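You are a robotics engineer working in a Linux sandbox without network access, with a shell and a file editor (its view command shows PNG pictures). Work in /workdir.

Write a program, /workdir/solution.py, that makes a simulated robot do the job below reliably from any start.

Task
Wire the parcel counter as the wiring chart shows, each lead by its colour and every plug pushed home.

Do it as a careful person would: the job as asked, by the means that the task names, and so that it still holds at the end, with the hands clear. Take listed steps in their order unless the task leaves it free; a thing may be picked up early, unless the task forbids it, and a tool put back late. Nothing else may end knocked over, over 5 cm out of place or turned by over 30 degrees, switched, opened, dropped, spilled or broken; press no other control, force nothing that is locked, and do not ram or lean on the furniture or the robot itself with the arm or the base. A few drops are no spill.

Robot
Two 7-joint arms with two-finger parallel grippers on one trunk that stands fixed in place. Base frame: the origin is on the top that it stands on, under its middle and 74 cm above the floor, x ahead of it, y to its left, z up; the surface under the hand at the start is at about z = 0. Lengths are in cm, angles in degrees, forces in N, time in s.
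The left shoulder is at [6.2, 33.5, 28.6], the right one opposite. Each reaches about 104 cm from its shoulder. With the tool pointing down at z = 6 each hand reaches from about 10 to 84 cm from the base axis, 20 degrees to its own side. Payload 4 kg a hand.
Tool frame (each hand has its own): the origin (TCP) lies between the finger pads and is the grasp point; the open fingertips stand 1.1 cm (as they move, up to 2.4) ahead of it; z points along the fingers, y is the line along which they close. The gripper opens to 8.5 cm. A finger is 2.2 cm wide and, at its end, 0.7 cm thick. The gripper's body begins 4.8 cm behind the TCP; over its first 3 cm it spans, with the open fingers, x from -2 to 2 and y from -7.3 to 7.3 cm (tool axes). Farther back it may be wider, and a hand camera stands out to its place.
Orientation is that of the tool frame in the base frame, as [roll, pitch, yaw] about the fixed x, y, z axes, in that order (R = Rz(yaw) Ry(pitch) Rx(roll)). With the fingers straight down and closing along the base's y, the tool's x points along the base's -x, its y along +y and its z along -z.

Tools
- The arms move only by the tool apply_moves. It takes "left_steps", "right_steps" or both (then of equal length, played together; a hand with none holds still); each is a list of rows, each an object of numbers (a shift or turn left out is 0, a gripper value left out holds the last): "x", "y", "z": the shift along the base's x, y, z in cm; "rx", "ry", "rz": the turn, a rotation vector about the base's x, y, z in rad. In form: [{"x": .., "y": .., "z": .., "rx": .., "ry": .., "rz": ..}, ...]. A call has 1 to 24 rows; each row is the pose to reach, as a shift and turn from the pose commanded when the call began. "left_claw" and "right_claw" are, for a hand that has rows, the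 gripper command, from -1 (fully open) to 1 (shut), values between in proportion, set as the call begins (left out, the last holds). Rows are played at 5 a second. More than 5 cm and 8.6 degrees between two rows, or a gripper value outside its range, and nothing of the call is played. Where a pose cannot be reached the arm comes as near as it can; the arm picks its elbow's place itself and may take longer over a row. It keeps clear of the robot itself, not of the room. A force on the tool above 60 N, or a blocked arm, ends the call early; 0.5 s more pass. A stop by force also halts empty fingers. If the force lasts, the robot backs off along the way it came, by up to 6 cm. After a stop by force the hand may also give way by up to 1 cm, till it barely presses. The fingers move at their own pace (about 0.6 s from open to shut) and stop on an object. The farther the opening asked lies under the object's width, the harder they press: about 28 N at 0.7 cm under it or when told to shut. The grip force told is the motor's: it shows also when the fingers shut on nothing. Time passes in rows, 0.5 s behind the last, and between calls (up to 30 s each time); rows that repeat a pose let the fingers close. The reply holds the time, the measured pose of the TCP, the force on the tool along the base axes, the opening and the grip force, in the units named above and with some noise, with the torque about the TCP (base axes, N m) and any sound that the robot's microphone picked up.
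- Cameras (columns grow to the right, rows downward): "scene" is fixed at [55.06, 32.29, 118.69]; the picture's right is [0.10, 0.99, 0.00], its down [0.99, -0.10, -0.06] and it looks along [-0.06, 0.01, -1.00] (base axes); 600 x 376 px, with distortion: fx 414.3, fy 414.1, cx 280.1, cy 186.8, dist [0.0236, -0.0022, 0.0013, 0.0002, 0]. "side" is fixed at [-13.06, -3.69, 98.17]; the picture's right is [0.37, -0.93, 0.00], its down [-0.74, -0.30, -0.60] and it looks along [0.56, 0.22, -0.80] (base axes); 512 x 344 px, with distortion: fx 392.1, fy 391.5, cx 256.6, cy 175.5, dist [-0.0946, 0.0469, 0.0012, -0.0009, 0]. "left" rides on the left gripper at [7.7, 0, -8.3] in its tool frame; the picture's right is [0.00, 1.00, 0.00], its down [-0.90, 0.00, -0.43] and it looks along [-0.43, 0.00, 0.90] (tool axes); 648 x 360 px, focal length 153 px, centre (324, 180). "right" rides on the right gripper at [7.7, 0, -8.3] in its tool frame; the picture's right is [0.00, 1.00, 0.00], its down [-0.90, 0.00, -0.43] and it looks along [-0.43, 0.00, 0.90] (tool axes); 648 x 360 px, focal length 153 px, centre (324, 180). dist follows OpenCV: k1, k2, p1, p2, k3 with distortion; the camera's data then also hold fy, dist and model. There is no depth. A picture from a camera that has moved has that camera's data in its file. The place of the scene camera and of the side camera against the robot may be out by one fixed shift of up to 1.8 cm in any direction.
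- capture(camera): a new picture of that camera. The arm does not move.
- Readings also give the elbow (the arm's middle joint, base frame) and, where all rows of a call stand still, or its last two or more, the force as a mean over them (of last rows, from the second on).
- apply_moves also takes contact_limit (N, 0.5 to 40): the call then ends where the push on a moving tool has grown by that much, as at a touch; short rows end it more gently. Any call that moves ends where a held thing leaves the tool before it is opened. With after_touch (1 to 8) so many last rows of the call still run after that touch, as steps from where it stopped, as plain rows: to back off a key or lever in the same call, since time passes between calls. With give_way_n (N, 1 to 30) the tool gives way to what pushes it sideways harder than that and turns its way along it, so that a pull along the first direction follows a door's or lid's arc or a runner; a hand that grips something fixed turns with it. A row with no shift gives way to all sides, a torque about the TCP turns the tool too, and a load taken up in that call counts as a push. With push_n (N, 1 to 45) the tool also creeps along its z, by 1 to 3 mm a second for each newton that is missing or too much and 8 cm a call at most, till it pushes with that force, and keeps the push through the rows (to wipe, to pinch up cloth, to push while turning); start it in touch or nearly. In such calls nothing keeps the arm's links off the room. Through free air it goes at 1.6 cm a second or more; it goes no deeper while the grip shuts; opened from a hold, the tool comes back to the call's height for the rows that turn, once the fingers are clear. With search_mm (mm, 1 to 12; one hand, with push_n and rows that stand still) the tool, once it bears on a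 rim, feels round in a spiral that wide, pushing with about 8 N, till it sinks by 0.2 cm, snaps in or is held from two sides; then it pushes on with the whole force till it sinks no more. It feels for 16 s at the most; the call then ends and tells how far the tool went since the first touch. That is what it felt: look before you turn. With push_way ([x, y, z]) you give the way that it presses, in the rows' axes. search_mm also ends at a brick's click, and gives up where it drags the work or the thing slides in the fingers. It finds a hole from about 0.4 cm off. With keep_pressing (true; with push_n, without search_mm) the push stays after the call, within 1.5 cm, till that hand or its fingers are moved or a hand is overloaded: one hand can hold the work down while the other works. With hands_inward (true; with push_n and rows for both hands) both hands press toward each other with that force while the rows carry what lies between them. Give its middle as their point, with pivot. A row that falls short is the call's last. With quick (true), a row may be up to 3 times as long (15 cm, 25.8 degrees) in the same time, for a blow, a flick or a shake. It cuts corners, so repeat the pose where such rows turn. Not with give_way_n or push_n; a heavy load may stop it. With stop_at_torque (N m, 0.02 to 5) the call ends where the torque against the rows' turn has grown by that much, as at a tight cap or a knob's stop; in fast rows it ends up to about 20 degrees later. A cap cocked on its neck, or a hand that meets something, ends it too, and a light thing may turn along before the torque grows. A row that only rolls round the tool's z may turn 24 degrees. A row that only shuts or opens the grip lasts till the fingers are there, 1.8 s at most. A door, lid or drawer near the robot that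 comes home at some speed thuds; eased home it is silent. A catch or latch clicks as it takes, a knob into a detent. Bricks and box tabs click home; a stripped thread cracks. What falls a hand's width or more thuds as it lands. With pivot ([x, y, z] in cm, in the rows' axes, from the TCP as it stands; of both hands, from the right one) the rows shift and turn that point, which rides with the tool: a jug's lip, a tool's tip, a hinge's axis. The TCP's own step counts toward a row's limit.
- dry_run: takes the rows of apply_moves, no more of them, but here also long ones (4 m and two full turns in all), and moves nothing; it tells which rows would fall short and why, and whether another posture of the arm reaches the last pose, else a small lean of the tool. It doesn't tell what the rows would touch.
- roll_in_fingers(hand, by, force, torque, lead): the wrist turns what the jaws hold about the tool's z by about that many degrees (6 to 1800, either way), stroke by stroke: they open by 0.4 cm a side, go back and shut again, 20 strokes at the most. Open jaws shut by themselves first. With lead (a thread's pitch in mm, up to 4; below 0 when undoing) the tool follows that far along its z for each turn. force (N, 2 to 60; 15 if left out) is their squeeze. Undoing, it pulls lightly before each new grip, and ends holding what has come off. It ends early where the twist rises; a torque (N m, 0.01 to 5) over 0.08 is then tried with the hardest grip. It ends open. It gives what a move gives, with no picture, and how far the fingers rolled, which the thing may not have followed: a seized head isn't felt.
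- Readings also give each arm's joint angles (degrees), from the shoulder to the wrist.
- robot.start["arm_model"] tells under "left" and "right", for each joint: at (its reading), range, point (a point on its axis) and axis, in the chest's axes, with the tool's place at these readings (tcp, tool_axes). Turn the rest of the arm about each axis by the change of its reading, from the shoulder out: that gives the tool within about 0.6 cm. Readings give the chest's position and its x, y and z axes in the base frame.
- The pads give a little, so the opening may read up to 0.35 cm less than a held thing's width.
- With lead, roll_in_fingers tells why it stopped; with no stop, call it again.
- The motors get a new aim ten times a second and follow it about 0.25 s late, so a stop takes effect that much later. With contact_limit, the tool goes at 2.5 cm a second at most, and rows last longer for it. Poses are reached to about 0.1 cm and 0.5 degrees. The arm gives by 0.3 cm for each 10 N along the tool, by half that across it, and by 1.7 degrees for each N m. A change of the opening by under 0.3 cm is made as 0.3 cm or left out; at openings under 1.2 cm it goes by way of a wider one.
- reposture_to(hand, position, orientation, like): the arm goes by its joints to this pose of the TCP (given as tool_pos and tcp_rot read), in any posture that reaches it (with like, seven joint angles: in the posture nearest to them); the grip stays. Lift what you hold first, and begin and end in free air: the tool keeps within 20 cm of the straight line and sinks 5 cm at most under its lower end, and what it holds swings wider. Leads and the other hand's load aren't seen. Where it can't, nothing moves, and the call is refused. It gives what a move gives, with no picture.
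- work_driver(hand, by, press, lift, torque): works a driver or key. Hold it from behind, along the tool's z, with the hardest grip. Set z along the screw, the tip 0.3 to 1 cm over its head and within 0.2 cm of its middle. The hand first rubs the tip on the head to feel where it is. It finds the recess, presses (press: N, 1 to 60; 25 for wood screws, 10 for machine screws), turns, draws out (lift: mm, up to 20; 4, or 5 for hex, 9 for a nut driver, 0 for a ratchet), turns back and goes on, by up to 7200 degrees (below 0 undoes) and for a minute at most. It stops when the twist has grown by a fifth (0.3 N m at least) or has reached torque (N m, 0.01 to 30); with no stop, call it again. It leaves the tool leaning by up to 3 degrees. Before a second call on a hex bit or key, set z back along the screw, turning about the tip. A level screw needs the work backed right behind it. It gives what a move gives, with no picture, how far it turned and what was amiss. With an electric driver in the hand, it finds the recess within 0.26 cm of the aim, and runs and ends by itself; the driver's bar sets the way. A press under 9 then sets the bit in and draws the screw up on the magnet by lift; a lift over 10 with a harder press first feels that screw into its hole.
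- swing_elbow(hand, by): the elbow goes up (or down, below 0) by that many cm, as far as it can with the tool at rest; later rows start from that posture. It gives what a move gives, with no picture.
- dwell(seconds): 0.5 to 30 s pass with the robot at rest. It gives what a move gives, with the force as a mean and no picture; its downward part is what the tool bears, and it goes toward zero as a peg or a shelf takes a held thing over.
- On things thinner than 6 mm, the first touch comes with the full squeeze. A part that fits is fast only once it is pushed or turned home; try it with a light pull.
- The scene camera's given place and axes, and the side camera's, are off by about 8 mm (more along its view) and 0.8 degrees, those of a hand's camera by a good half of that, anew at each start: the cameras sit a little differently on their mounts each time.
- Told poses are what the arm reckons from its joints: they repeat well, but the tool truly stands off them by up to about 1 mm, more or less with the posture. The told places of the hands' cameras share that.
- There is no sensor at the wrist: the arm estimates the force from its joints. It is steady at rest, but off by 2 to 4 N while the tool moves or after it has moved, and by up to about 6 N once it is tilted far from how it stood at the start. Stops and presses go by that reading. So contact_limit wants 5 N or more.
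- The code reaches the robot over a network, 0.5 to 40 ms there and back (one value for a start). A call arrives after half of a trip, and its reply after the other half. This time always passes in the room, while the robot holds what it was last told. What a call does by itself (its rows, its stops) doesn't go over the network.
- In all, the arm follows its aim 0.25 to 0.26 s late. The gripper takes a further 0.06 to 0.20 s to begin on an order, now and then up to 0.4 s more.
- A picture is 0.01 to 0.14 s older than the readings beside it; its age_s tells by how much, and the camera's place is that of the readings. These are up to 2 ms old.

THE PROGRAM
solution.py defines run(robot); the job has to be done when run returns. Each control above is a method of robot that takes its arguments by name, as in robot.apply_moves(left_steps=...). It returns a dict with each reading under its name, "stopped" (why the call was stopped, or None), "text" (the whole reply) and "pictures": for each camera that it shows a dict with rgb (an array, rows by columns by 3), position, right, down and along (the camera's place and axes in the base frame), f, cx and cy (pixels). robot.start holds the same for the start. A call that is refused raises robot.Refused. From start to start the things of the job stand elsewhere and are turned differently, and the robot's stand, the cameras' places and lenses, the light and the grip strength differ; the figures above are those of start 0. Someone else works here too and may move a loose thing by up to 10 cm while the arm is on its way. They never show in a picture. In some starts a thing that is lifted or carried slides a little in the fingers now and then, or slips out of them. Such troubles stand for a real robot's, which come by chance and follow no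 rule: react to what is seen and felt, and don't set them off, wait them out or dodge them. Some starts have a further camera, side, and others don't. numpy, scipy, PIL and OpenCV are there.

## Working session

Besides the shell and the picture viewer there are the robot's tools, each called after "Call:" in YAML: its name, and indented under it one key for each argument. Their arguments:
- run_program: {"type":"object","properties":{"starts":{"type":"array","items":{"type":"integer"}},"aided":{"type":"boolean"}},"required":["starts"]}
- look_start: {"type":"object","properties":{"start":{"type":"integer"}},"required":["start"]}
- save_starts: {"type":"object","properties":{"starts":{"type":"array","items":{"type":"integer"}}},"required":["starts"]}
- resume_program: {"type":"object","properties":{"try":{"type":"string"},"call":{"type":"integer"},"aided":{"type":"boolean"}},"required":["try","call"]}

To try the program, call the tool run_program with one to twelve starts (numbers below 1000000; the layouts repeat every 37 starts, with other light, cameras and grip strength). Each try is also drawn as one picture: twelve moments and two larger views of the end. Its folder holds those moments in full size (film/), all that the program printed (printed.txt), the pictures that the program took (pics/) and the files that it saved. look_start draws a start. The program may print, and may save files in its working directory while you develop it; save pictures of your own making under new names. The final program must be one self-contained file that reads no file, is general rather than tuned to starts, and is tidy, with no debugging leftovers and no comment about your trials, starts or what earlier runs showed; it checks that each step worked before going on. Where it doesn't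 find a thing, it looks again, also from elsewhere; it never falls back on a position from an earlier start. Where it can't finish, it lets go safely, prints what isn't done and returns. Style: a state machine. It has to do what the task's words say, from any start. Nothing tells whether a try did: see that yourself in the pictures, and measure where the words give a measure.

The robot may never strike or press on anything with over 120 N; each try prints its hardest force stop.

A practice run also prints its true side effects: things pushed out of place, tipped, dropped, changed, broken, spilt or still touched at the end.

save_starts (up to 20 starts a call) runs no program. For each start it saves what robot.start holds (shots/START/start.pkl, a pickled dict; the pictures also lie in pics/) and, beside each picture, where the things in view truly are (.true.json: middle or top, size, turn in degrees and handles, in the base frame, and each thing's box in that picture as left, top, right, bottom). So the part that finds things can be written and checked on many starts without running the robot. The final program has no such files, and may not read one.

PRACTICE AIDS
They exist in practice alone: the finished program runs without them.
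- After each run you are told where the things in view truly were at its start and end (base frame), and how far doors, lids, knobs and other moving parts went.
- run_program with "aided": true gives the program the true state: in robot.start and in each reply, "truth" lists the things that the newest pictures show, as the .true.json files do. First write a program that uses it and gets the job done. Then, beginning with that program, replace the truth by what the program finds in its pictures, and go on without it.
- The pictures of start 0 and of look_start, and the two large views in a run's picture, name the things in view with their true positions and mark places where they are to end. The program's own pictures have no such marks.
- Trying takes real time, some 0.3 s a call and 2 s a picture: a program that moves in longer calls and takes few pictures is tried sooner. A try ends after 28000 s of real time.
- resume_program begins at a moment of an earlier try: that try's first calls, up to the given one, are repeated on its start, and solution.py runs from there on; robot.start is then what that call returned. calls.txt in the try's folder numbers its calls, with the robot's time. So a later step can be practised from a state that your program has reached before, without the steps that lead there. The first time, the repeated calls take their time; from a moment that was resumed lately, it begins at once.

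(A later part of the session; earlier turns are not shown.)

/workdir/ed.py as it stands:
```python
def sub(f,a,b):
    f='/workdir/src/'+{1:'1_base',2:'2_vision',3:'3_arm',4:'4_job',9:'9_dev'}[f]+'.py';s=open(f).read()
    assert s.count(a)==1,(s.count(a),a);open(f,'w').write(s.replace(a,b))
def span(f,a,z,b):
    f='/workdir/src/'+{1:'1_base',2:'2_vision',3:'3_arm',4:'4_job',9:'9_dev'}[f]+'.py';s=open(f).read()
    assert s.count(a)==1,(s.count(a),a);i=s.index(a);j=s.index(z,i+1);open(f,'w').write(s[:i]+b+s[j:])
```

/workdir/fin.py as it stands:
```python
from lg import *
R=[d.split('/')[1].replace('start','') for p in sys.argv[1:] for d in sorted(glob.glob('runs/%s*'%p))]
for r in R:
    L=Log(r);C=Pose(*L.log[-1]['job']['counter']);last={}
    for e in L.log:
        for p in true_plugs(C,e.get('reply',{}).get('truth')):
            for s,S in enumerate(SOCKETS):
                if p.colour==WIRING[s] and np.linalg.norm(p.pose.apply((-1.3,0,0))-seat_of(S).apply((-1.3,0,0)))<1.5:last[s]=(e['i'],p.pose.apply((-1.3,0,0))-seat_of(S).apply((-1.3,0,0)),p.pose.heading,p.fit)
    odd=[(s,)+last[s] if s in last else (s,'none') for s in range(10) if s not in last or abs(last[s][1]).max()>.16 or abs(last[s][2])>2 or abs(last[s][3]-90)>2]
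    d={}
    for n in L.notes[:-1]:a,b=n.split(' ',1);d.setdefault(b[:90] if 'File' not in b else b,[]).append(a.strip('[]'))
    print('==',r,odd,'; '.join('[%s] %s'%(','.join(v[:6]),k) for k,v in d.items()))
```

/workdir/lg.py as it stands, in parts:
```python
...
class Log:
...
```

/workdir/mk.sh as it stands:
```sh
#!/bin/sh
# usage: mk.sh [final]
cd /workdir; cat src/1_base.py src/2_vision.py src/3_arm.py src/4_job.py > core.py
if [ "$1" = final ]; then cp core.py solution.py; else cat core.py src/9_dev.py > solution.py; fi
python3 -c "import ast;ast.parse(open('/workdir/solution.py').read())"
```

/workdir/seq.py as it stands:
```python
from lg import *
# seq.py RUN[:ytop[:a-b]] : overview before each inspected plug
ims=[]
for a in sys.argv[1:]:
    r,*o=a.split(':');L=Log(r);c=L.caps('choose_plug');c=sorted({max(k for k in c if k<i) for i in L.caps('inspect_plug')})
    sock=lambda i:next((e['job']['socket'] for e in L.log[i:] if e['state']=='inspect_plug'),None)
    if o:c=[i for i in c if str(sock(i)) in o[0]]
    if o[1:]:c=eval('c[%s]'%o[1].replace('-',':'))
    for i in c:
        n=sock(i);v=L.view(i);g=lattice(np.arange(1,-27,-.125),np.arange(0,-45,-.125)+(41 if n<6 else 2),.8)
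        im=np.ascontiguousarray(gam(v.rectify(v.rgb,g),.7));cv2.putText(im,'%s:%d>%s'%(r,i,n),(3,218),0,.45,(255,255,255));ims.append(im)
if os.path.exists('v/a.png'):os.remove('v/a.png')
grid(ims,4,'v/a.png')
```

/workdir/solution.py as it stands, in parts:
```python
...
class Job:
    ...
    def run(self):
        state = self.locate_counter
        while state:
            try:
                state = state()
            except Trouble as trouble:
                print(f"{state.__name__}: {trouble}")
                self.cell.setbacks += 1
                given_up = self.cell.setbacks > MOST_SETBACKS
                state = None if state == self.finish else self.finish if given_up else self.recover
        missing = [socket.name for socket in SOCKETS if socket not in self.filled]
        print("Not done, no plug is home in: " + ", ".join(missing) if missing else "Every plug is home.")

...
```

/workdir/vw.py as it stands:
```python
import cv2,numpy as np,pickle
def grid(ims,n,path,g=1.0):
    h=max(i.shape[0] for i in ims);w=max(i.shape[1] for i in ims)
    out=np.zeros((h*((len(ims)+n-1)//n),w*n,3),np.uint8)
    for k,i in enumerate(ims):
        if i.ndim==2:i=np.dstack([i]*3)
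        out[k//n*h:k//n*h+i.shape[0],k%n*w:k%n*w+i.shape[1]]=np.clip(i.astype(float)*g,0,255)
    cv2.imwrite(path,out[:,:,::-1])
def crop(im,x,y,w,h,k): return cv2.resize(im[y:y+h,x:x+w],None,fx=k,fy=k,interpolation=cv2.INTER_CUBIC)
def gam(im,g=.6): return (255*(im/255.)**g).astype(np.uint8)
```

```bash
cd /workdir && python3 - <<'E'
from lg import *
L=Log('019_23')
for i in (292,293,294,295,296):
    e=L.log[i];print(i,{k:(np.array([list(r.values()) for r in v])[[0,-1]].round(3).tolist() if 'steps' in k else v) for k,v in e['args'].items()})
    print('\n'.join('   '+l[:400] for l in e['reply']['text'].splitlines() if not l.startswith(('right','chest','truth','left_elbow','left_moment','left_finger'))))
E
```

```text
292 {'left_steps': [[0.171, -0.125, 0.161, -0.001, 0.0, 0.002], [0.731, -0.683, 0.3, -0.0, 0.0, 0.0]]}
   t: 370.5
   left_tool_pos: [80.7, 56.44, 5.12]
   left_tcp_rot: [-179.9, 36.0, 135.3]
   left_contact_force: [-0.3, 0.3, -1.1]
   left_joint angles: [-29.1, 77.6, 7.2, 26.1, -44.4, 71.6, -92.4]
   left joints allow a turn about the tool's z of: [270.0, -80.0]
293 {'left_steps': [[-0.055, -0.027, -0.057, -0.002, 0.0, 0.003], [-0.055, -0.027, -0.057, -0.002, 0.0, 0.003]], 'push_n': 8, 'search_mm': 4, 'push_way': [0.7077571576299867, -0.7064558059946302, 0.0]}
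   t: 388.0
   left_tool_pos: [81.35, 55.63, 5.3]
   left_tcp_rot: [179.9, 33.9, 136.0]
   left_contact_force: [-4.6, 8.4, -8.1]
   left_mean force: [-6.29, 5.5, -0.3]
   left_joint angles: [-27.4, 77.2, 7.8, 25.3, -42.4, 71.2, -95.7]
   left joints allow a turn about the tool's z of: [280.0, -80.0]
   the left tool went since the first touch: [0.16, -0.36, 0.11]
294 {'left_steps': [[0.136, -0.12, -0.022, -0.004, -0.004, -0.003], [0.818, -0.72, -0.133, -0.026, -0.024, -0.018]], 'contact_limit': 30.0}
   t: 389.8
   left_tool_pos: [81.69, 55.42, 5.24]
   left_tcp_rot: [179.9, 35.4, 134.7]
   left_contact_force: [-14.0, 12.3, -4.7]
   left_joint angles: [-28.1, 79.0, 7.0, 22.2, -43.0, 72.9, -94.9]
   left joints allow a turn about the tool's z of: [270.0, -80.0]
   heard: snap
295 {'left_steps': [[-0.478, 0.51, 0.073, 0.008, 0.006, -0.005], [-0.478, 0.51, 0.073, 0.008, 0.006, -0.005]], 'left_claw': 0.3647058823529411}
   t: 391.1
   left_tool_pos: [82.63, 54.62, 7.47]
   left_tcp_rot: [178.6, 37.2, 133.1]
   left_contact_force: [-0.8, -0.2, 0.8]
   left_mean force: [-2.21, 1.08, -0.66]
   left_joint angles: [-27.9, 78.1, 6.1, 21.3, -43.6, 73.4, -94.7]
   left joints allow a turn about the tool's z of: [270.0, -80.0]
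296 {'left_steps': [[0.94, -0.8, 3.23, -0.01, -0.035, -0.014], [-0.568, 0.686, 7.017, -0.01, -0.035, -0.014]]}
   t: 392.9
   left_tool_pos: [81.98, 55.35, 14.22]
   left_tcp_rot: [177.3, 38.9, 131.5]
   left_contact_force: [-0.3, 0.6, -1.5]
   left_joint angles: [-29.4, 73.3, 5.3, 20.9, -43.6, 77.6, -95.4]
   left joints allow a turn about the tool's z of: [270.0, -80.0]
```

```bash
cd /workdir && python3 - <<'E'
from ed import *
sub(4,"""            except Trouble as trouble:
""","""            except (Trouble, ValueError, cv2.error) as trouble:    # the last two: a fit that has no solution
""")
E
./mk.sh final; grep -n -i "trial\|start[s ]*[0-9]\|debug\|earlier\|truth\|pickle\|open(" solution.py; wc -l solution.py; tail -4 solution.py; python3 -c "import solution"; cp solution.py final_a.py
```

```text
1538 solution.py


def run(robot):
    Job(robot).run()
```

Call:
run_program:
  starts: [1110,1113,1116,1119,1122,1125,1128,1131,1134,1137,1140,1143]

```text
start 1110: the program ran to its end; ended at 378 s after 326 calls; force stops 0; side effects: none; picture: runs/020_start1110/film.png
truly, at the start (base frame, cm): yellow lead middle [58.1, 58.8, 0.4]; yellow plug middle [68.2, 54.6, 0.6], turned -125.0 degrees; yellow plug middle [64.7, 50.2, 0.6], turned -128.0 degrees; red lead middle [51.8, 51.6, 0.3]; red plug middle [60.2, 44.7, 0.7], turned -146.0 degrees; red plug middle [55.6, 41.4, 0.7], turned -145.0 degrees; green lead middle [40.8, 39.3, 0.4]; green plug middle [49.9, 33.6, 0.6], turned -134.0 degrees; green plug middle [46.0, 29.7, 0.6], turned -135.0 degrees; blue lead middle [34.2, 36.6, 0.3]; blue plug middle [40.0, 27.2, 0.7], turned -162.0 degrees; blue plug middle [34.7, 25.7, 0.7], turned -163.0 degrees; orange lead middle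 [19.0, 18.0, 0.3]; orange plug middle [24.3, 8.4, 0.7], turned -166.0 degrees; orange plug middle [18.9, 7.0, 0.7], turned -165.0 degrees
truly, at the end (base frame, cm): yellow lead middle [60.9, 45.9, 1.4]; yellow plug middle [75.8, 47.3, 3.0], turned -135.0 degrees; yellow plug middle [59.4, 30.9, 3.0], turned -135.0 degrees; red lead middle [55.8, 41.2, 1.2]; red plug middle [69.6, 41.1, 3.0], turned -135.0 degrees; red plug middle [55.7, 27.2, 3.0], turned -135.0 degrees; green lead middle [50.9, 35.9, 1.5]; green plug middle [65.7, 37.2, 3.0], turned -135.0 degrees; green plug middle [52.0, 23.5, 3.0], turned -135.0 degrees; blue lead middle [38.9, 24.6, 1.4]; blue plug middle [48.5, 19.7, 3.0], turned -135.0 degrees; blue plug middle [41.8, 13.0, 3.0], turned -135.0 degrees; orange lead middle [26.3, 12.5, 1.3]; orange plug middle [37.2, 8.5, 3.0], turned -135.0 degrees; orange plug middle [29.9, 1.2, 3.0], turned -135.0 degrees
Every plug is home.

start 1113: the program ran to its end; ended at 498 s after 412 calls; force stops 0; side effects: none; picture: runs/020_start1113/film.png
truly, at the start (base frame, cm): yellow lead middle [67.3, 67.7, 0.3]; yellow plug middle [76.3, 61.8, 0.6], turned -138.0 degrees; yellow plug middle [72.2, 58.1, 0.6], turned -138.0 degrees; red lead middle [57.5, 52.0, 0.3]; red plug middle [67.4, 47.7, 0.7], turned -128.0 degrees; red plug middle [63.9, 43.3, 0.7], turned -128.0 degrees; green lead middle [40.0, 36.0, 0.3]; green plug middle [50.6, 34.0, 0.6], turned -116.0 degrees; green plug middle [48.2, 28.9, 0.6], turned -116.0 degrees; blue lead middle [28.7, 22.6, 0.3]; blue plug middle [40.0, 20.1, 0.7], turned -114.0 degrees; blue plug middle [37.7, 15.0, 0.7], turned -114.0 degrees; orange lead middle [20.2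, 26.7, 0.3]; orange plug middle [29.5, 20.8, 0.7], turned -137.0 degrees; orange plug middle [25.4, 17.0, 0.7], turned -137.0 degrees
truly, at the end (base frame, cm): yellow lead middle [63.6, 48.2, 1.5]; yellow plug middle [79.3, 50.8, 3.0], turned -135.0 degrees; yellow plug middle [62.9, 34.4, 3.0], turned -135.0 degrees; red lead middle [61.1, 46.0, 1.3]; red plug middle [73.2, 44.6, 3.0], turned -135.0 degrees; red plug middle [59.2, 30.7, 3.0], turned -135.0 degrees; green lead middle [46.7, 39.0, 2.8]; green plug middle [55.6, 27.1, 3.0], turned -135.0 degrees; green plug middle [49.0, 50.0, 0.9], turned -13.0 degrees; blue lead middle [41.1, 28.2, 1.3]; blue plug middle [52.0, 23.2, 2.9], turned -135.0 degrees; blue plug middle [45.3, 16.5, 3.0], turned -135.0 degrees; orange lead middle [29.4, 15.6, 1.3]; orange plug middle [40.8, 12.0, 3.0], turned -135.0 degrees; orange plug middle [33.5, 4.7, 3.0], turned -135.0 degrees
No loose green plug was found for printer DATA.
The plug of printer DATA is not home.
No loose green plug was found for printer DATA.
The plug of printer DATA is not home.
No loose green plug was found for printer DATA.
The plug of printer DATA is not home.
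grip_plug: stopped in row 8 (left hand): the force on the tool changed by as much as was asked; the commanded pose now lies on the row's line, as far along as the tool got
Not done, no plug is home in: printer DATA

start 1116: the program ran to its end; ended at 307 s after 274 calls; force stops 0; side effects: none; picture: runs/020_start1116/film.png
truly, at the start (base frame, cm): yellow lead middle [58.4, 62.0, 0.3]; yellow plug middle [68.5, 58.1, 0.6], turned -126.0 degrees; yellow plug middle [65.3, 53.6, 0.6], turned -126.0 degrees; red lead middle [46.0, 45.7, 0.3]; red plug middle [56.8, 46.8, 0.7], turned -99.0 degrees; red plug middle [56.0, 41.3, 0.7], turned -100.0 degrees; green lead middle [45.9, 36.8, 0.4]; green plug middle [55.9, 32.7, 0.6], turned -128.0 degrees; green plug middle [52.6, 28.2, 0.6], turned -127.0 degrees; blue lead middle [32.1, 28.1, 0.3]; blue plug middle [37.9, 18.8, 0.7], turned -163.0 degrees; blue plug middle [32.5, 17.2, 0.7], turned -163.0 degrees; orange lead middle [19.3, 10.2, 0.3]; orange plug middle [28.7, 4.4, 0.7], turned -137.0 degrees; orange plug middle [24.6, 0.5, 0.7], turned -137.0 degrees
truly, at the end (base frame, cm): yellow lead middle [60.7, 45.6, 1.4]; yellow plug middle [75.8, 47.3, 3.0], turned -135.0 degrees; yellow plug middle [59.4, 30.9, 3.0], turned -135.0 degrees; red lead middle [55.6, 41.0, 1.2]; red plug middle [69.6, 41.1, 3.0], turned -135.0 degrees; red plug middle [55.7, 27.2, 3.0], turned -135.0 degrees; green lead middle [51.8, 37.4, 1.4]; green plug middle [65.7, 37.2, 3.0], turned -135.0 degrees; green plug middle [52.0, 23.5, 3.0], turned -135.0 degrees; blue lead middle [37.8, 24.0, 1.3]; blue plug middle [48.5, 19.7, 3.0], turned -135.0 degrees; blue plug middle [41.7, 13.0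, 3.0], turned -135.0 degrees; orange lead middle [26.0, 12.1, 1.3]; orange plug middle [37.2, 8.4, 3.0], turned -135.0 degrees; orange plug middle [29.9, 1.2, 3.0], turned -135.0 degrees
Every plug is home.

start 1119: the program ran to its end; ended at 328 s after 284 calls; force stops 0; side effects: none; picture: runs/020_start1119/film.png
truly, at the start (base frame, cm): yellow lead middle [65.4, 55.3, 0.6]; yellow plug middle [76.6, 53.0, 0.6], turned -114.0 degrees; yellow plug middle [74.3, 47.9, 0.6], turned -114.0 degrees; red lead middle [61.1, 56.1, 0.3]; red plug middle [67.8, 47.5, 0.7], turned -157.0 degrees; red plug middle [62.6, 45.4, 0.7], turned -157.0 degrees; green lead middle [54.4, 50.9, 0.4]; green plug middle [59.0, 41.1, 0.6], turned -170.0 degrees; green plug middle [53.5, 40.1, 0.6], turned -169.0 degrees; blue lead middle [33.2, 32.3, 0.4]; blue plug middle [43.5, 28.7, 0.7], turned -121.0 degrees; blue plug middle [40.6, 24.1, 0.7], turned -125.0 degrees; orange lead middle [30.7, 25.0, 0.3]; orange plug middle [38.2, 17.0, 0.7], turned -151.0 degrees; orange plug middle [33.2, 14.3, 0.7], turned -152.0 degrees
truly, at the end (base frame, cm): yellow lead middle [64.1, 49.7, 1.6]; yellow plug middle [79.3, 50.8, 3.0], turned -135.0 degrees; yellow plug middle [62.9, 34.4, 3.0], turned -135.0 degrees; red lead middle [59.1, 44.6, 1.3]; red plug middle [73.2, 44.6, 3.0], turned -135.0 degrees; red plug middle [59.2, 30.7, 3.0], turned -135.0 degrees; green lead middle [55.3, 40.9, 1.4]; green plug middle [69.2, 40.7, 3.0], turned -135.0 degrees; green plug middle [55.5, 27.1, 3.0], turned -135.0 degrees; blue lead middle [40.9, 27.1, 1.3]; blue plug middle [52.0, 23.2, 3.0], turned -135.0 degrees; blue plug middle [45.3, 16.5,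 3.0], turned -135.0 degrees; orange lead middle [29.5, 15.7, 1.3]; orange plug middle [40.8, 12.0, 3.0], turned -135.0 degrees; orange plug middle [33.5, 4.7, 3.0], turned -135.0 degrees
No snap at terminal LAN.
The plug of terminal LAN is not home.
Every plug is home.

start 1122: the program ran to its end; ended at 441 s after 360 calls; force stops 0; side effects: none; picture: runs/020_start1122/film.png
truly, at the start (base frame, cm): yellow lead middle [62.5, 62.2, 0.3]; yellow plug middle [72.2, 57.3, 0.6], turned -132.0 degrees; yellow plug middle [68.4, 53.1, 0.6], turned -132.0 degrees; red lead middle [50.1, 55.5, 0.3]; red plug middle [58.4, 48.5, 0.7], turned -145.0 degrees; red plug middle [53.7, 45.3, 0.7], turned -145.0 degrees; green lead middle [48.9, 41.5, 0.3]; green plug middle [60.3, 40.0, 0.6], turned -112.0 degrees; green plug middle [58.2, 34.8, 0.6], turned -112.0 degrees; blue lead middle [34.9, 37.8, 0.3]; blue plug middle [43.8, 31.3, 0.7], turned -140.0 degrees; blue plug middle [39.5, 27.8, 0.7], turned -140.0 degrees; orange lead middle [22.8, 24.8, 0.3]; orange plug middle [32.0, 18.8, 0.7], turned -138.0 degrees; orange plug middle [27.9, 15.1, 0.7], turned -138.0 degrees
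truly, at the end (base frame, cm): yellow lead middle [64.3, 49.2, 1.4]; yellow plug middle [79.3, 50.8, 3.0], turned -135.0 degrees; yellow plug middle [62.9, 34.4, 3.0], turned -136.0 degrees; red lead middle [59.1, 44.6, 1.4]; red plug middle [73.2, 44.6, 3.0], turned -135.0 degrees; red plug middle [59.2, 30.7, 3.0], turned -135.0 degrees; green lead middle [54.9, 41.1, 1.3]; green plug middle [69.2, 40.7, 3.0], turned -135.0 degrees; green plug middle [55.6, 27.1, 3.0], turned -135.0 degrees; blue lead middle [41.0, 27.2, 1.3]; blue plug middle [52.0, 23.2, 3.0], turned -135.0 degrees; blue plug middle [45.3, 16.5, 3.0], turned -135.0 degrees; orange lead middle [29.5, 15.7, 1.3]; orange plug middle [40.8, 12.0, 3.0], turned -135.0 degrees; orange plug middle [33.5, 4.7, 3.0], turned -135.0 degrees
No snap at scale DATA.
No snap at scale DATA.
Every plug is home.

start 1125: the program ran to its end; ended at 394 s after 347 calls; force stops 0; side effects: none; picture: runs/020_start1125/film.png
truly, at the start (base frame, cm): yellow lead middle [18.7, 34.2, 0.3]; yellow plug middle [29.5, 33.5, 0.6], turned -109.0 degrees; yellow plug middle [27.7, 28.2, 0.6], turned -109.0 degrees; red lead middle [25.2, 18.3, 0.3]; red plug middle [35.8, 20.9, 0.7], turned -91.0 degrees; red plug middle [35.6, 15.3, 0.7], turned -91.0 degrees; green lead middle [25.9, 2.1, 0.4]; green plug middle [32.8, 10.4, 0.6], turned -52.0 degrees; green plug middle [36.3, 6.0, 0.6], turned -55.0 degrees; blue lead middle [25.6, -9.2, 0.3]; blue plug middle [35.1, -4.6, 0.7], turned -83.0 degrees; blue plug middle [36.9, -10.1, 0.7], turned -80.0 degrees; orange lead middle [26.8, -28.4, 0.3]; orange plug middle [37.2, -32.0, 0.7], turned -124.0 degrees; orange plug middle [34.0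, -36.7, 0.7], turned -124.0 degrees
truly, at the end (base frame, cm): yellow lead middle [30.6, 20.3, 1.5]; yellow plug middle [40.1, 32.0, 3.0], turned -90.0 degrees; yellow plug middle [40.1, 8.8, 3.1], turned -91.0 degrees; red lead middle [30.3, 13.6, 1.2]; red plug middle [40.2, 23.3, 3.0], turned -90.0 degrees; red plug middle [40.2, 3.6, 3.0], turned -90.0 degrees; green lead middle [30.8, 5.9, 1.3]; green plug middle [40.1, 17.7, 2.9], turned -90.0 degrees; green plug middle [40.1, -1.6, 3.0], turned -90.0 degrees; blue lead middle [30.0, -10.5, 1.3]; blue plug middle [40.3, -6.8, 3.0], turned -90.0 degrees; blue plug middle [40.4, -16.3, 3.0], turned -90.0 degrees; orange lead middle [29.8, -27.6, 1.3]; orange plug middle [40.4, -22.7, 3.0], turned -90.0 degrees; orange plug middle [40.4, -33.0, 3.0], turned -90.0 degrees
No snap at printer DATA.
Every plug is home.

start 1128: the program ran to its end; ended at 740 s after 733 calls; force stops 0; side effects: none; picture: runs/020_start1128/film.png
truly, at the start (base frame, cm): yellow lead middle [54.5, 51.6, 0.4]; yellow plug middle [59.8, 42.1, 0.6], turned -166.0 degrees; yellow plug middle [54.4, 40.7, 0.6], turned -166.0 degrees; red lead middle [51.5, 43.0, 0.3]; red plug middle [59.2, 35.3, 0.7], turned -150.0 degrees; red plug middle [54.3, 32.5, 0.7], turned -150.0 degrees; green lead middle [35.2, 31.0, 0.3]; green plug middle [45.4, 27.3, 0.6], turned -125.0 degrees; green plug middle [42.2, 22.7, 0.6], turned -125.0 degrees; blue lead middle [16.5, 14.3, 0.3]; blue plug middle [27.4, 15.0, 0.7], turned -101.0 degrees; blue plug middle [26.4, 9.5, 0.7], turned -101.0 degrees; orange lead middle [9.2, 12.4, 0.4]; orange plug middle [15.6, 3.4, 0.7], turned -160.0 degrees; orange plug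 middle [10.4, 1.5, 0.7], turned -160.0 degrees
truly, at the end (base frame, cm): yellow lead middle [50.1, 35.1, 1.4]; yellow plug middle [65.2, 36.7, 3.0], turned -135.0 degrees; yellow plug middle [48.8, 20.3, 3.0], turned -135.0 degrees; red lead middle [45.0, 30.5, 1.3]; red plug middle [59.0, 30.5, 3.0], turned -135.0 degrees; red plug middle [45.1, 16.6, 3.0], turned -135.0 degrees; green lead middle [41.2, 26.7, 1.2]; green plug middle [55.1, 26.6, 3.0], turned -135.0 degrees; green plug middle [41.4, 12.9, 3.0], turned -135.0 degrees; blue lead middle [27.0, 13.2, 1.3]; blue plug middle [37.9, 9.1, 3.0], turned -135.0 degrees; blue plug middle [31.2, 2.4, 3.0], turned -135.0 degrees; orange lead middle [13.6, -3.5, 0.8]; orange plug middle [18.0, -2.3, 0.8], turned -87.0 degrees; orange plug middle [26.5, -2.1, 3.0], turned -134.0 degrees
carry_plug: the left arm fell short of its goal
rake_plug: stopped in row 9 (left hand): the force on the tool changed by as much as was asked; the commanded pose now lies on the row's line, as far along as the tool got
choose_plug: the left arm fell short of its goal
rake_plug: stopped in row 4 (left hand): the force on the tool changed by as much as was asked; the commanded pose now lies on the row's line, as far along as the tool got
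Not done, no plug is home in: modem LAN

start 1131: the program ran to its end; ended at 994 s after 1079 calls; force stops 0; side effects: none; picture: runs/020_start1131/film.png
truly, at the start (base frame, cm): yellow lead middle [53.8, 61.0, 0.4]; yellow plug middle [63.0, 56.3, 0.6], turned -131.0 degrees; yellow plug middle [60.3, 51.9, 0.6], turned -133.0 degrees; red lead middle [49.0, 50.6, 0.3]; red plug middle [56.5, 42.8, 0.7], turned -152.0 degrees; red plug middle [51.6, 40.0, 0.7], turned -152.0 degrees; green lead middle [39.2, 38.9, 0.3]; green plug middle [49.2, 34.6, 0.6], turned -128.0 degrees; green plug middle [45.7, 30.2, 0.6], turned -128.0 degrees; blue lead middle [25.9, 22.5, 0.3]; blue plug middle [33.9, 15.0, 0.7], turned -148.0 degrees; blue plug middle [29.2, 12.0, 0.7], turned -148.0 degrees; orange lead middle [14.1, 14.0, 0.3]; orange plug middle [21.1, 5.5, 0.7], turned -156.0 degrees; orange plug middle [15.9, 3.2, 0.7], turned -156.0 degrees
truly, at the end (base frame, cm): yellow lead middle [57.2, 42.1, 1.4]; yellow plug middle [72.3, 43.7, 3.0], turned -135.0 degrees; yellow plug middle [55.8, 27.3, 3.0], turned -135.0 degrees; red lead middle [52.0, 37.5, 1.3]; red plug middle [66.1, 37.6, 3.0], turned -135.0 degrees; red plug middle [52.2, 23.6, 3.0], turned -135.0 degrees; green lead middle [48.3, 33.7, 1.2]; green plug middle [62.1, 33.6, 3.0], turned -135.0 degrees; green plug middle [48.5, 20.0, 3.0], turned -135.0 degrees; blue lead middle [34.0, 19.9, 1.1]; blue plug middle [44.9, 16.1, 3.0], turned -135.0 degrees; blue plug middle [38.2, 9.4, 3.0], turned -135.0 degrees; orange lead middle [18.4, 8.2, 0.8]; orange plug middle [26.9, 6.0, 0.7], turned -134.0 degrees; orange plug middle [26.4, -2.4, 3.0], turned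 -135.0 degrees
plan_grip: no way was found to take the orange plug
plan_grip: no way was found to take the orange plug
The plug of router LAN is not home.
No snap at router LAN.
The plug of router LAN is not home.
No snap at router LAN.
The plug of modem LAN is not home.
No loose orange plug was found for modem LAN.
The plug of router WAN is not home.
The plug of modem LAN is not home.
No loose orange plug was found for modem LAN.
The plug of router WAN is not home.
The plug of modem LAN is not home.
No loose orange plug was found for modem LAN.
The plug of router WAN is not home.
The plug of modem LAN is not home.
Not done, no plug is home in: router WAN, modem LAN

start 1134: the program ran to its end; ended at 452 s after 419 calls; force stops 0; side effects: none; picture: runs/020_start1134/film.png
truly, at the start (base frame, cm): yellow lead middle [57.1, 53.5, 0.4]; yellow plug middle [67.8, 53.7, 0.6], turned -106.0 degrees; yellow plug middle [66.5, 47.9, 0.7], turned -104.0 degrees; red lead middle [55.3, 52.0, 0.4]; red plug middle [62.3, 43.7, 0.7], turned -156.0 degrees; red plug middle [57.1, 41.4, 0.7], turned -155.0 degrees; green lead middle [44.5, 38.9, 0.3]; green plug middle [53.1, 32.3, 0.6], turned -142.0 degrees; green plug middle [48.7, 28.9, 0.6], turned -142.0 degrees; blue lead middle [29.5, 30.0, 0.3]; blue plug middle [35.7, 20.9, 0.7], turned -160.0 degrees; blue plug middle [30.5, 19.0, 0.7], turned -160.0 degrees; orange lead middle [21.7, 19.0, 0.3]; orange plug middle [27.9, 9.9, 0.7], turned -161.0 degrees; orange plug middle [22.6, 8.0, 0.7], turned -161.0 degrees
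truly, at the end (base frame, cm): yellow lead middle [59.8, 44.7, 1.5]; yellow plug middle [75.8, 47.3, 3.0], turned -135.0 degrees; yellow plug middle [59.4, 30.9, 3.0], turned -137.0 degrees; red lead middle [57.4, 42.4, 1.4]; red plug middle [69.6, 41.1, 3.0], turned -135.0 degrees; red plug middle [55.7, 27.2, 3.0], turned -135.0 degrees; green lead middle [51.2, 36.6, 1.2]; green plug middle [65.7, 37.2, 3.0], turned -135.0 degrees; green plug middle [52.0, 23.5, 3.0], turned -135.0 degrees; blue lead middle [37.9, 24.0, 1.3]; blue plug middle [48.5, 19.7, 3.0], turned -135.0 degrees; blue plug middle [41.8, 13.0, 3.0], turned -135.0 degrees; orange lead middle [26.0, 12.2, 1.3]; orange plug middle [37.2, 8.5, 3.0], turned -135.0 degrees; orange plug middle [29.9, 1.2, 3.0], turned -135.0 degrees
The plug of terminal SCALE is not home.
No snap at terminal SCALE.
The plug of terminal SCALE is not home.
No snap at terminal SCALE.
The plug of scale DATA is not home.
No snap at terminal POWER.
The plug of terminal POWER is not home.
Every plug is home.

start 1137: the program ran to its end; ended at 354 s after 310 calls; force stops 0; side effects: none; picture: runs/020_start1137/film.png
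truly, at the start (base frame, cm): yellow lead middle [68.0, 63.9, 0.3]; yellow plug middle [75.4, 56.0, 0.6], turned -152.0 degrees; yellow plug middle [70.5, 53.3, 0.6], turned -152.0 degrees; red lead middle [55.2, 55.4, 0.3]; red plug middle [65.2, 51.3, 0.7], turned -126.0 degrees; red plug middle [62.0, 46.7, 0.7], turned -128.0 degrees; green lead middle [47.6, 44.9, 0.3]; green plug middle [58.2, 42.0, 0.6], turned -118.0 degrees; green plug middle [55.2, 37.3, 0.6], turned -122.0 degrees; blue lead middle [41.7, 33.7, 0.3]; blue plug middle [51.2, 28.2, 0.7], turned -134.0 degrees; blue plug middle [47.3, 24.2, 0.7], turned -134.0 degrees; orange lead middle [22.5, 16.2, 0.3]; orange plug middle [31.4, 9.7, 0.7], turned -141.0 degrees; orange plug middle [27.0, 6.2, 0.7], turned -141.0 degrees
truly, at the end (base frame, cm): yellow lead middle [64.2, 49.2, 1.4]; yellow plug middle [79.3, 50.8, 3.0], turned -135.0 degrees; yellow plug middle [62.9, 34.4, 3.0], turned -135.0 degrees; red lead middle [59.1, 44.6, 1.3]; red plug middle [73.2, 44.6, 3.0], turned -135.0 degrees; red plug middle [59.2, 30.7, 3.0], turned -135.0 degrees; green lead middle [55.3, 40.8, 1.3]; green plug middle [69.2, 40.7, 3.0], turned -135.0 degrees; green plug middle [55.6, 27.1, 3.0], turned -135.0 degrees; blue lead middle [41.0, 27.2, 1.3]; blue plug middle [52.0, 23.2, 3.0], turned -135.0 degrees; blue plug middle [45.3, 16.5, 3.0], turned -135.0 degrees; orange lead middle [29.8, 16.0, 1.3]; orange plug middle [40.8, 12.0, 3.0], turned -135.0 degrees; orange plug middle [33.5, 4.7, 3.0], turned -135.0 degrees
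Every plug is home.

start 1140: the program ran to its end; ended at 430 s after 345 calls; force stops 0; side effects: none; picture: runs/020_start1140/film.png
truly, at the start (base frame, cm): yellow lead middle [66.4, 68.8, 0.3]; yellow plug middle [71.2, 59.1, 0.6], turned -169.0 degrees; yellow plug middle [65.7, 58.0, 0.6], turned -169.0 degrees; red lead middle [51.3, 52.2, 0.3]; red plug middle [61.1, 47.6, 0.7], turned -130.0 degrees; red plug middle [57.6, 43.3, 0.7], turned -130.0 degrees; green lead middle [44.2, 41.3, 0.3]; green plug middle [50.4, 32.5, 0.6], turned -160.0 degrees; green plug middle [45.2, 30.5, 0.6], turned -160.0 degrees; blue lead middle [31.5, 27.8, 0.3]; blue plug middle [40.5, 21.9, 0.7], turned -133.0 degrees; blue plug middle [36.7, 17.8, 0.7], turned -133.0 degrees; orange lead middle [18.5, 26.7, 0.3]; orange plug middle [28.3, 21.7, 0.7], turned -132.0 degrees; orange plug middle [24.5, 17.5, 0.7], turned -132.0 degrees
truly, at the end (base frame, cm): yellow lead middle [64.2, 49.2, 1.5]; yellow plug middle [79.3, 50.8, 3.0], turned -135.0 degrees; yellow plug middle [62.9, 34.4, 3.0], turned -135.0 degrees; red lead middle [59.1, 44.6, 1.2]; red plug middle [73.2, 44.6, 3.0], turned -135.0 degrees; red plug middle [59.2, 30.7, 3.0], turned -135.0 degrees; green lead middle [55.4, 41.0, 1.4]; green plug middle [69.2, 40.7, 3.0], turned -135.0 degrees; green plug middle [55.6, 27.1, 3.0], turned -135.0 degrees; blue lead middle [42.9, 26.8, 1.5]; blue plug middle [45.3, 16.5, 3.0], turned -135.0 degrees; blue plug middle [52.0, 23.2, 3.0], turned -135.0 degrees; orange lead middle [29.4, 15.6, 1.3]; orange plug middle [40.8, 12.0, 3.0], turned -135.0 degrees; orange plug middle [33.5, 4.7, 3.0], turned -135.0 degrees
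Every plug is home.

start 1143: the program ran to its end; ended at 477 s after 426 calls; force stops 0; side effects: none; picture: runs/020_start1143/film.png
truly, at the start (base frame, cm): yellow lead middle [66.8, 70.5, 0.3]; yellow plug middle [73.3, 61.8, 0.6], turned -158.0 degrees; yellow plug middle [68.1, 59.8, 0.6], turned -158.0 degrees; red lead middle [50.6, 55.5, 0.3]; red plug middle [58.8, 48.4, 0.7], turned -146.0 degrees; red plug middle [54.2, 45.3, 0.7], turned -146.0 degrees; green lead middle [45.8, 45.1, 0.3]; green plug middle [53.3, 36.6, 0.6], turned -164.0 degrees; green plug middle [47.9, 35.1, 0.6], turned -164.0 degrees; blue lead middle [32.3, 24.9, 0.3]; blue plug middle [40.4, 17.5, 0.7], turned -147.0 degrees; blue plug middle [35.7, 14.5, 0.7], turned -147.0 degrees; orange lead middle [18.7, 18.9, 0.3]; orange plug middle [27.6, 12.5, 0.7], turned -140.0 degrees; orange plug middle [23.3, 8.9, 0.7], turned -140.0 degrees
truly, at the end (base frame, cm): yellow lead middle [64.3, 42.4, 2.7]; yellow plug middle [79.3, 50.8, 3.0], turned -135.0 degrees; yellow plug middle [62.9, 34.4, 3.0], turned -135.0 degrees; red lead middle [59.3, 44.9, 1.2]; red plug middle [73.2, 44.6, 3.0], turned -135.0 degrees; red plug middle [59.3, 30.8, 3.0], turned -139.0 degrees; green lead middle [54.5, 39.9, 1.5]; green plug middle [69.2, 40.7, 3.0], turned -135.0 degrees; green plug middle [55.6, 27.1, 3.0], turned -135.0 degrees; blue lead middle [41.4, 27.5, 1.3]; blue plug middle [52.0, 23.2, 3.0], turned -135.0 degrees; blue plug middle [45.3, 16.5, 3.0], turned -135.0 degrees; orange lead middle [29.8, 16.0, 1.3]; orange plug middle [40.7, 12.0, 3.0], turned -135.0 degrees; orange plug middle [33.5, 4.7, 3.0], turned -135.0 degrees
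The plug of terminal POWER is not home.
No snap at terminal POWER.
The plug of terminal POWER is not home.
No snap at terminal POWER.
The plug of scale DATA is not home.
No snap at scale DATA.
The plug of scale DATA is not home.
No snap at scale DATA.
Every plug is home.
```

```bash
cd /workdir && ./mk.sh; ls runs/020_start1113/pics | tail -5; ls runs/020_start1113/pics/*.png | wc -l; cat runs/020_start1113/pics/$(ls runs/020_start1113/pics | grep json | tail -1) | head -c 600
```

```text
448_left.png
451_left.json
451_left.png
454_left.json
454_left.png
103
{"position": [71.36, 58.75, 15.51], "right": [0.7072, 0.707, 0.0017], "down": [0.4934, -0.4952, 0.7152], "along": [0.5064, -0.505, -0.699], "f": 153.1, "cx": 324.0, "cy": 180.0, "age_s": 0.127}
```

Call:
run_program:
  starts: [1113,1128,1131,1134,1143]
  aided: true

```text
start 1113: the program ran to its end; ended at 471 s after 382 calls; force stops 0; side effects: none; picture: runs/021_start1113/film.png
truly, at the start (base frame, cm): yellow lead middle [67.3, 67.7, 0.3]; yellow plug middle [76.3, 61.8, 0.6], turned -138.0 degrees; yellow plug middle [72.2, 58.1, 0.6], turned -138.0 degrees; red lead middle [57.5, 52.0, 0.3]; red plug middle [67.4, 47.7, 0.7], turned -128.0 degrees; red plug middle [63.9, 43.3, 0.7], turned -128.0 degrees; green lead middle [40.0, 36.0, 0.3]; green plug middle [50.6, 34.0, 0.6], turned -116.0 degrees; green plug middle [48.2, 28.9, 0.6], turned -116.0 degrees; blue lead middle [28.7, 22.6, 0.3]; blue plug middle [40.0, 20.1, 0.7], turned -114.0 degrees; blue plug middle [37.7, 15.0, 0.7], turned -114.0 degrees; orange lead middle [20.2, 26.7, 0.3]; orange plug middle [29.5, 20.8, 0.7], turned -137.0 degrees; orange plug middle [25.4, 17.0, 0.7], turned -137.0 degrees
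truly, at the end (base frame, cm): yellow lead middle [64.2, 49.2, 1.4]; yellow plug middle [79.3, 50.8, 3.0], turned -135.0 degrees; yellow plug middle [62.9, 34.4, 3.0], turned -135.0 degrees; red lead middle [59.2, 44.6, 1.1]; red plug middle [73.2, 44.6, 3.0], turned -135.0 degrees; red plug middle [59.2, 30.7, 3.0], turned -135.0 degrees; green lead middle [56.1, 37.9, 2.1]; green plug middle [55.6, 27.1, 3.0], turned -135.0 degrees; green plug middle [69.2, 40.7, 3.0], turned -135.0 degrees; blue lead middle [41.4, 26.3, 1.5]; blue plug middle [45.3, 16.5, 3.0], turned -135.0 degrees; blue plug middle [52.0, 23.2, 3.0], turned -135.0 degrees; orange lead middle [29.4, 15.6, 1.3]; orange plug middle [40.7, 12.0, 3.0], turned -135.0 degrees; orange plug middle [33.5, 4.7, 3.0], turned -135.0 degrees
4 notes; [382] Every plug is home. (527 s real)

start 1128: the program ran to its end; ended at 800 s after 733 calls; force stops 0; side effects: none; picture: runs/021_start1128/film.png
truly, at the start (base frame, cm): yellow lead middle [54.5, 51.6, 0.4]; yellow plug middle [59.8, 42.1, 0.6], turned -166.0 degrees; yellow plug middle [54.4, 40.7, 0.6], turned -166.0 degrees; red lead middle [51.5, 43.0, 0.3]; red plug middle [59.2, 35.3, 0.7], turned -150.0 degrees; red plug middle [54.3, 32.5, 0.7], turned -150.0 degrees; green lead middle [35.2, 31.0, 0.3]; green plug middle [45.4, 27.3, 0.6], turned -125.0 degrees; green plug middle [42.2, 22.7, 0.6], turned -125.0 degrees; blue lead middle [16.5, 14.3, 0.3]; blue plug middle [27.4, 15.0, 0.7], turned -101.0 degrees; blue plug middle [26.4, 9.5, 0.7], turned -101.0 degrees; orange lead middle [9.2, 12.4, 0.4]; orange plug middle [15.6, 3.4, 0.7], turned -160.0 degrees; orange plug middle [10.4, 1.5, 0.7],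 turned -160.0 degrees
truly, at the end (base frame, cm): yellow lead middle [50.1, 35.1, 1.4]; yellow plug middle [65.2, 36.7, 3.0], turned -135.0 degrees; yellow plug middle [48.8, 20.3, 3.0], turned -135.0 degrees; red lead middle [45.0, 30.6, 1.3]; red plug middle [59.0, 30.5, 3.0], turned -135.0 degrees; red plug middle [45.1, 16.6, 3.0], turned -135.0 degrees; green lead middle [41.2, 26.7, 1.3]; green plug middle [55.0, 26.5, 3.0], turned -135.0 degrees; green plug middle [41.4, 12.9, 3.0], turned -135.0 degrees; blue lead middle [26.8, 13.0, 1.3]; blue plug middle [37.9, 9.1, 3.0], turned -135.0 degrees; blue plug middle [31.2, 2.4, 3.0], turned -135.0 degrees; orange lead middle [16.6, 6.2, 0.6]; orange plug middle [26.6, -2.1, 2.9], turned -135.0 degrees; orange plug middle [16.3, -4.4, 0.7], turned -159.0 degrees
16 notes; [733] Not done, no plug is home in: modem LAN (775 s real)

start 1131: the program ran to its end; ended at 744 s after 782 calls; force stops 0; side effects: none; picture: runs/021_start1131/film.png
truly, at the start (base frame, cm): yellow lead middle [53.8, 61.0, 0.4]; yellow plug middle [63.0, 56.3, 0.6], turned -131.0 degrees; yellow plug middle [60.3, 51.9, 0.6], turned -133.0 degrees; red lead middle [49.0, 50.6, 0.3]; red plug middle [56.5, 42.8, 0.7], turned -152.0 degrees; red plug middle [51.6, 40.0, 0.7], turned -152.0 degrees; green lead middle [39.2, 38.9, 0.3]; green plug middle [49.2, 34.6, 0.6], turned -128.0 degrees; green plug middle [45.7, 30.2, 0.6], turned -128.0 degrees; blue lead middle [25.9, 22.5, 0.3]; blue plug middle [33.9, 15.0, 0.7], turned -148.0 degrees; blue plug middle [29.2, 12.0, 0.7], turned -148.0 degrees; orange lead middle [14.1, 14.0, 0.3]; orange plug middle [21.1, 5.5, 0.7], turned -156.0 degrees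; orange plug middle [15.9, 3.2, 0.7], turned -156.0 degrees
truly, at the end (base frame, cm): yellow lead middle [57.2, 42.1, 1.4]; yellow plug middle [72.3, 43.7, 3.0], turned -135.0 degrees; yellow plug middle [55.8, 27.3, 3.0], turned -135.0 degrees; red lead middle [52.0, 37.5, 1.3]; red plug middle [66.1, 37.6, 3.0], turned -135.0 degrees; red plug middle [52.2, 23.6, 3.0], turned -135.0 degrees; green lead middle [48.3, 33.7, 1.3]; green plug middle [62.1, 33.6, 3.0], turned -135.0 degrees; green plug middle [48.5, 20.0, 3.0], turned -135.0 degrees; blue lead middle [34.2, 20.4, 1.2]; blue plug middle [44.9, 16.1, 3.0], turned -135.0 degrees; blue plug middle [38.2, 9.5, 2.9], turned -136.0 degrees; orange lead middle [19.7, 8.6, 0.8]; orange plug middle [31.8, 9.3, 0.7], turned -106.0 degrees; orange plug middle [26.4, -2.4, 3.0], turned -135.0 degrees
15 notes; [782] Not done, no plug is home in: router WAN (739 s real)

start 1134: the program ran to its end; ended at 457 s after 429 calls; force stops 0; side effects: none; picture: runs/021_start1134/film.png
truly, at the start (base frame, cm): yellow lead middle [57.1, 53.5, 0.4]; yellow plug middle [67.8, 53.7, 0.6], turned -106.0 degrees; yellow plug middle [66.5, 47.9, 0.7], turned -104.0 degrees; red lead middle [55.3, 52.0, 0.4]; red plug middle [62.3, 43.7, 0.7], turned -156.0 degrees; red plug middle [57.1, 41.4, 0.7], turned -155.0 degrees; green lead middle [44.5, 38.9, 0.3]; green plug middle [53.1, 32.3, 0.6], turned -142.0 degrees; green plug middle [48.7, 28.9, 0.6], turned -142.0 degrees; blue lead middle [29.5, 30.0, 0.3]; blue plug middle [35.7, 20.9, 0.7], turned -160.0 degrees; blue plug middle [30.5, 19.0, 0.7], turned -160.0 degrees; orange lead middle [21.7, 19.0, 0.3]; orange plug middle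 [27.9, 9.9, 0.7], turned -161.0 degrees; orange plug middle [22.6, 8.0, 0.7], turned -161.0 degrees
truly, at the end (base frame, cm): yellow lead middle [60.1, 45.0, 1.4]; yellow plug middle [75.8, 47.3, 3.0], turned -135.0 degrees; yellow plug middle [59.4, 30.9, 3.0], turned -136.0 degrees; red lead middle [56.2, 41.8, 1.3]; red plug middle [69.6, 41.1, 3.0], turned -135.0 degrees; red plug middle [55.7, 27.2, 3.0], turned -135.0 degrees; green lead middle [51.7, 37.2, 1.3]; green plug middle [65.7, 37.2, 3.0], turned -135.0 degrees; green plug middle [52.0, 23.5, 3.0], turned -135.0 degrees; blue lead middle [37.8, 24.0, 1.3]; blue plug middle [48.5, 19.7, 3.0], turned -135.0 degrees; blue plug middle [41.8, 13.0, 3.0], turned -135.0 degrees; orange lead middle [25.9, 12.1, 1.3]; orange plug middle [37.2, 8.4, 3.0], turned -135.0 degrees; orange plug middle [29.9, 1.2, 3.0], turned -135.0 degrees
11 notes; [429] Every plug is home. (536 s real)

start 1143: the program ran to its end; ended at 433 s after 461 calls; force stops 0; side effects: none; picture: runs/021_start1143/film.png
truly, at the start (base frame, cm): yellow lead middle [66.8, 70.5, 0.3]; yellow plug middle [73.3, 61.8, 0.6], turned -158.0 degrees; yellow plug middle [68.1, 59.8, 0.6], turned -158.0 degrees; red lead middle [50.6, 55.5, 0.3]; red plug middle [58.8, 48.4, 0.7], turned -146.0 degrees; red plug middle [54.2, 45.3, 0.7], turned -146.0 degrees; green lead middle [45.8, 45.1, 0.3]; green plug middle [53.3, 36.6, 0.6], turned -164.0 degrees; green plug middle [47.9, 35.1, 0.6], turned -164.0 degrees; blue lead middle [32.3, 24.9, 0.3]; blue plug middle [40.4, 17.5, 0.7], turned -147.0 degrees; blue plug middle [35.7, 14.5, 0.7], turned -147.0 degrees; orange lead middle [18.7, 18.9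, 0.3]; orange plug middle [27.6, 12.5, 0.7], turned -140.0 degrees; orange plug middle [23.3, 8.9, 0.7], turned -140.0 degrees
truly, at the end (base frame, cm): yellow lead middle [63.3, 42.0, 2.4]; yellow plug middle [78.7, 50.5, 3.0], turned -114.0 degrees; yellow plug middle [62.9, 34.4, 3.0], turned -135.0 degrees; red lead middle [59.3, 44.8, 1.1]; red plug middle [73.2, 44.6, 3.0], turned -135.0 degrees; red plug middle [59.2, 30.7, 3.0], turned -135.0 degrees; green lead middle [54.3, 39.8, 1.5]; green plug middle [69.2, 40.7, 3.0], turned -135.0 degrees; green plug middle [55.6, 27.1, 3.0], turned -135.0 degrees; blue lead middle [41.3, 27.5, 1.3]; blue plug middle [52.0, 23.2, 3.0], turned -135.0 degrees; blue plug middle [45.3, 16.5, 3.0], turned -135.0 degrees; orange lead middle [29.8, 16.0, 1.3]; orange plug middle [40.8, 12.0, 3.0], turned -135.0 degrees; orange plug middle [33.5, 4.7, 3.0], turned -135.0 degrees
33 notes; [461] Not done, no plug is home in: scale DATA (523 s real)
```

```bash
cd /workdir && python3 fin.py 021 | sed 's/\[(.*)\]//' | cut -c1-900; python3 seq.py 021_1131:89:0-16
```

```text
== 021_1113 [] [80] ~shift_plug 7 aside; [161] ~shift_plug 5 aside; [223] ~shift_plug 5 
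== 021_1128  [71,105,160,236,264,344] ~rake_plug 9 ; [131] ~shift_plug 8 ; [373,434,486,566] ~shift_plug 9 
== 021_1131  [121] ~shift_plug 7 ; [153,298,568,633,679] ~rake_plug 8 ; [190] ~shift_plug 9 ; [263,396,424,459,491,536] ~shift_plug 8 ; [681] rake_plug: stopped in row 5 (left hand): the force on the tool changed by as much as was a
== 021_1134 [] [138,154] No snap at router LAN.; [147,161] The plug of router LAN is not home.; [280] ~shift_plug 4 aside; [305,320] The plug of terminal SCALE is not home.; [313,328] No snap at terminal SCALE.; [340] The plug of scale DATA is not home.
== 021_1143  [254] ~shift_plug 4 aside; [304,318] The plug of terminal POWER is not home.; [312,326] No snap at terminal POWER.; [368,375,382,389,396,403] The plug of scale DATA is not home.; [368,375,382,389,396,403] grip_in_socket: no grip was found for the plug in scale DATA
```

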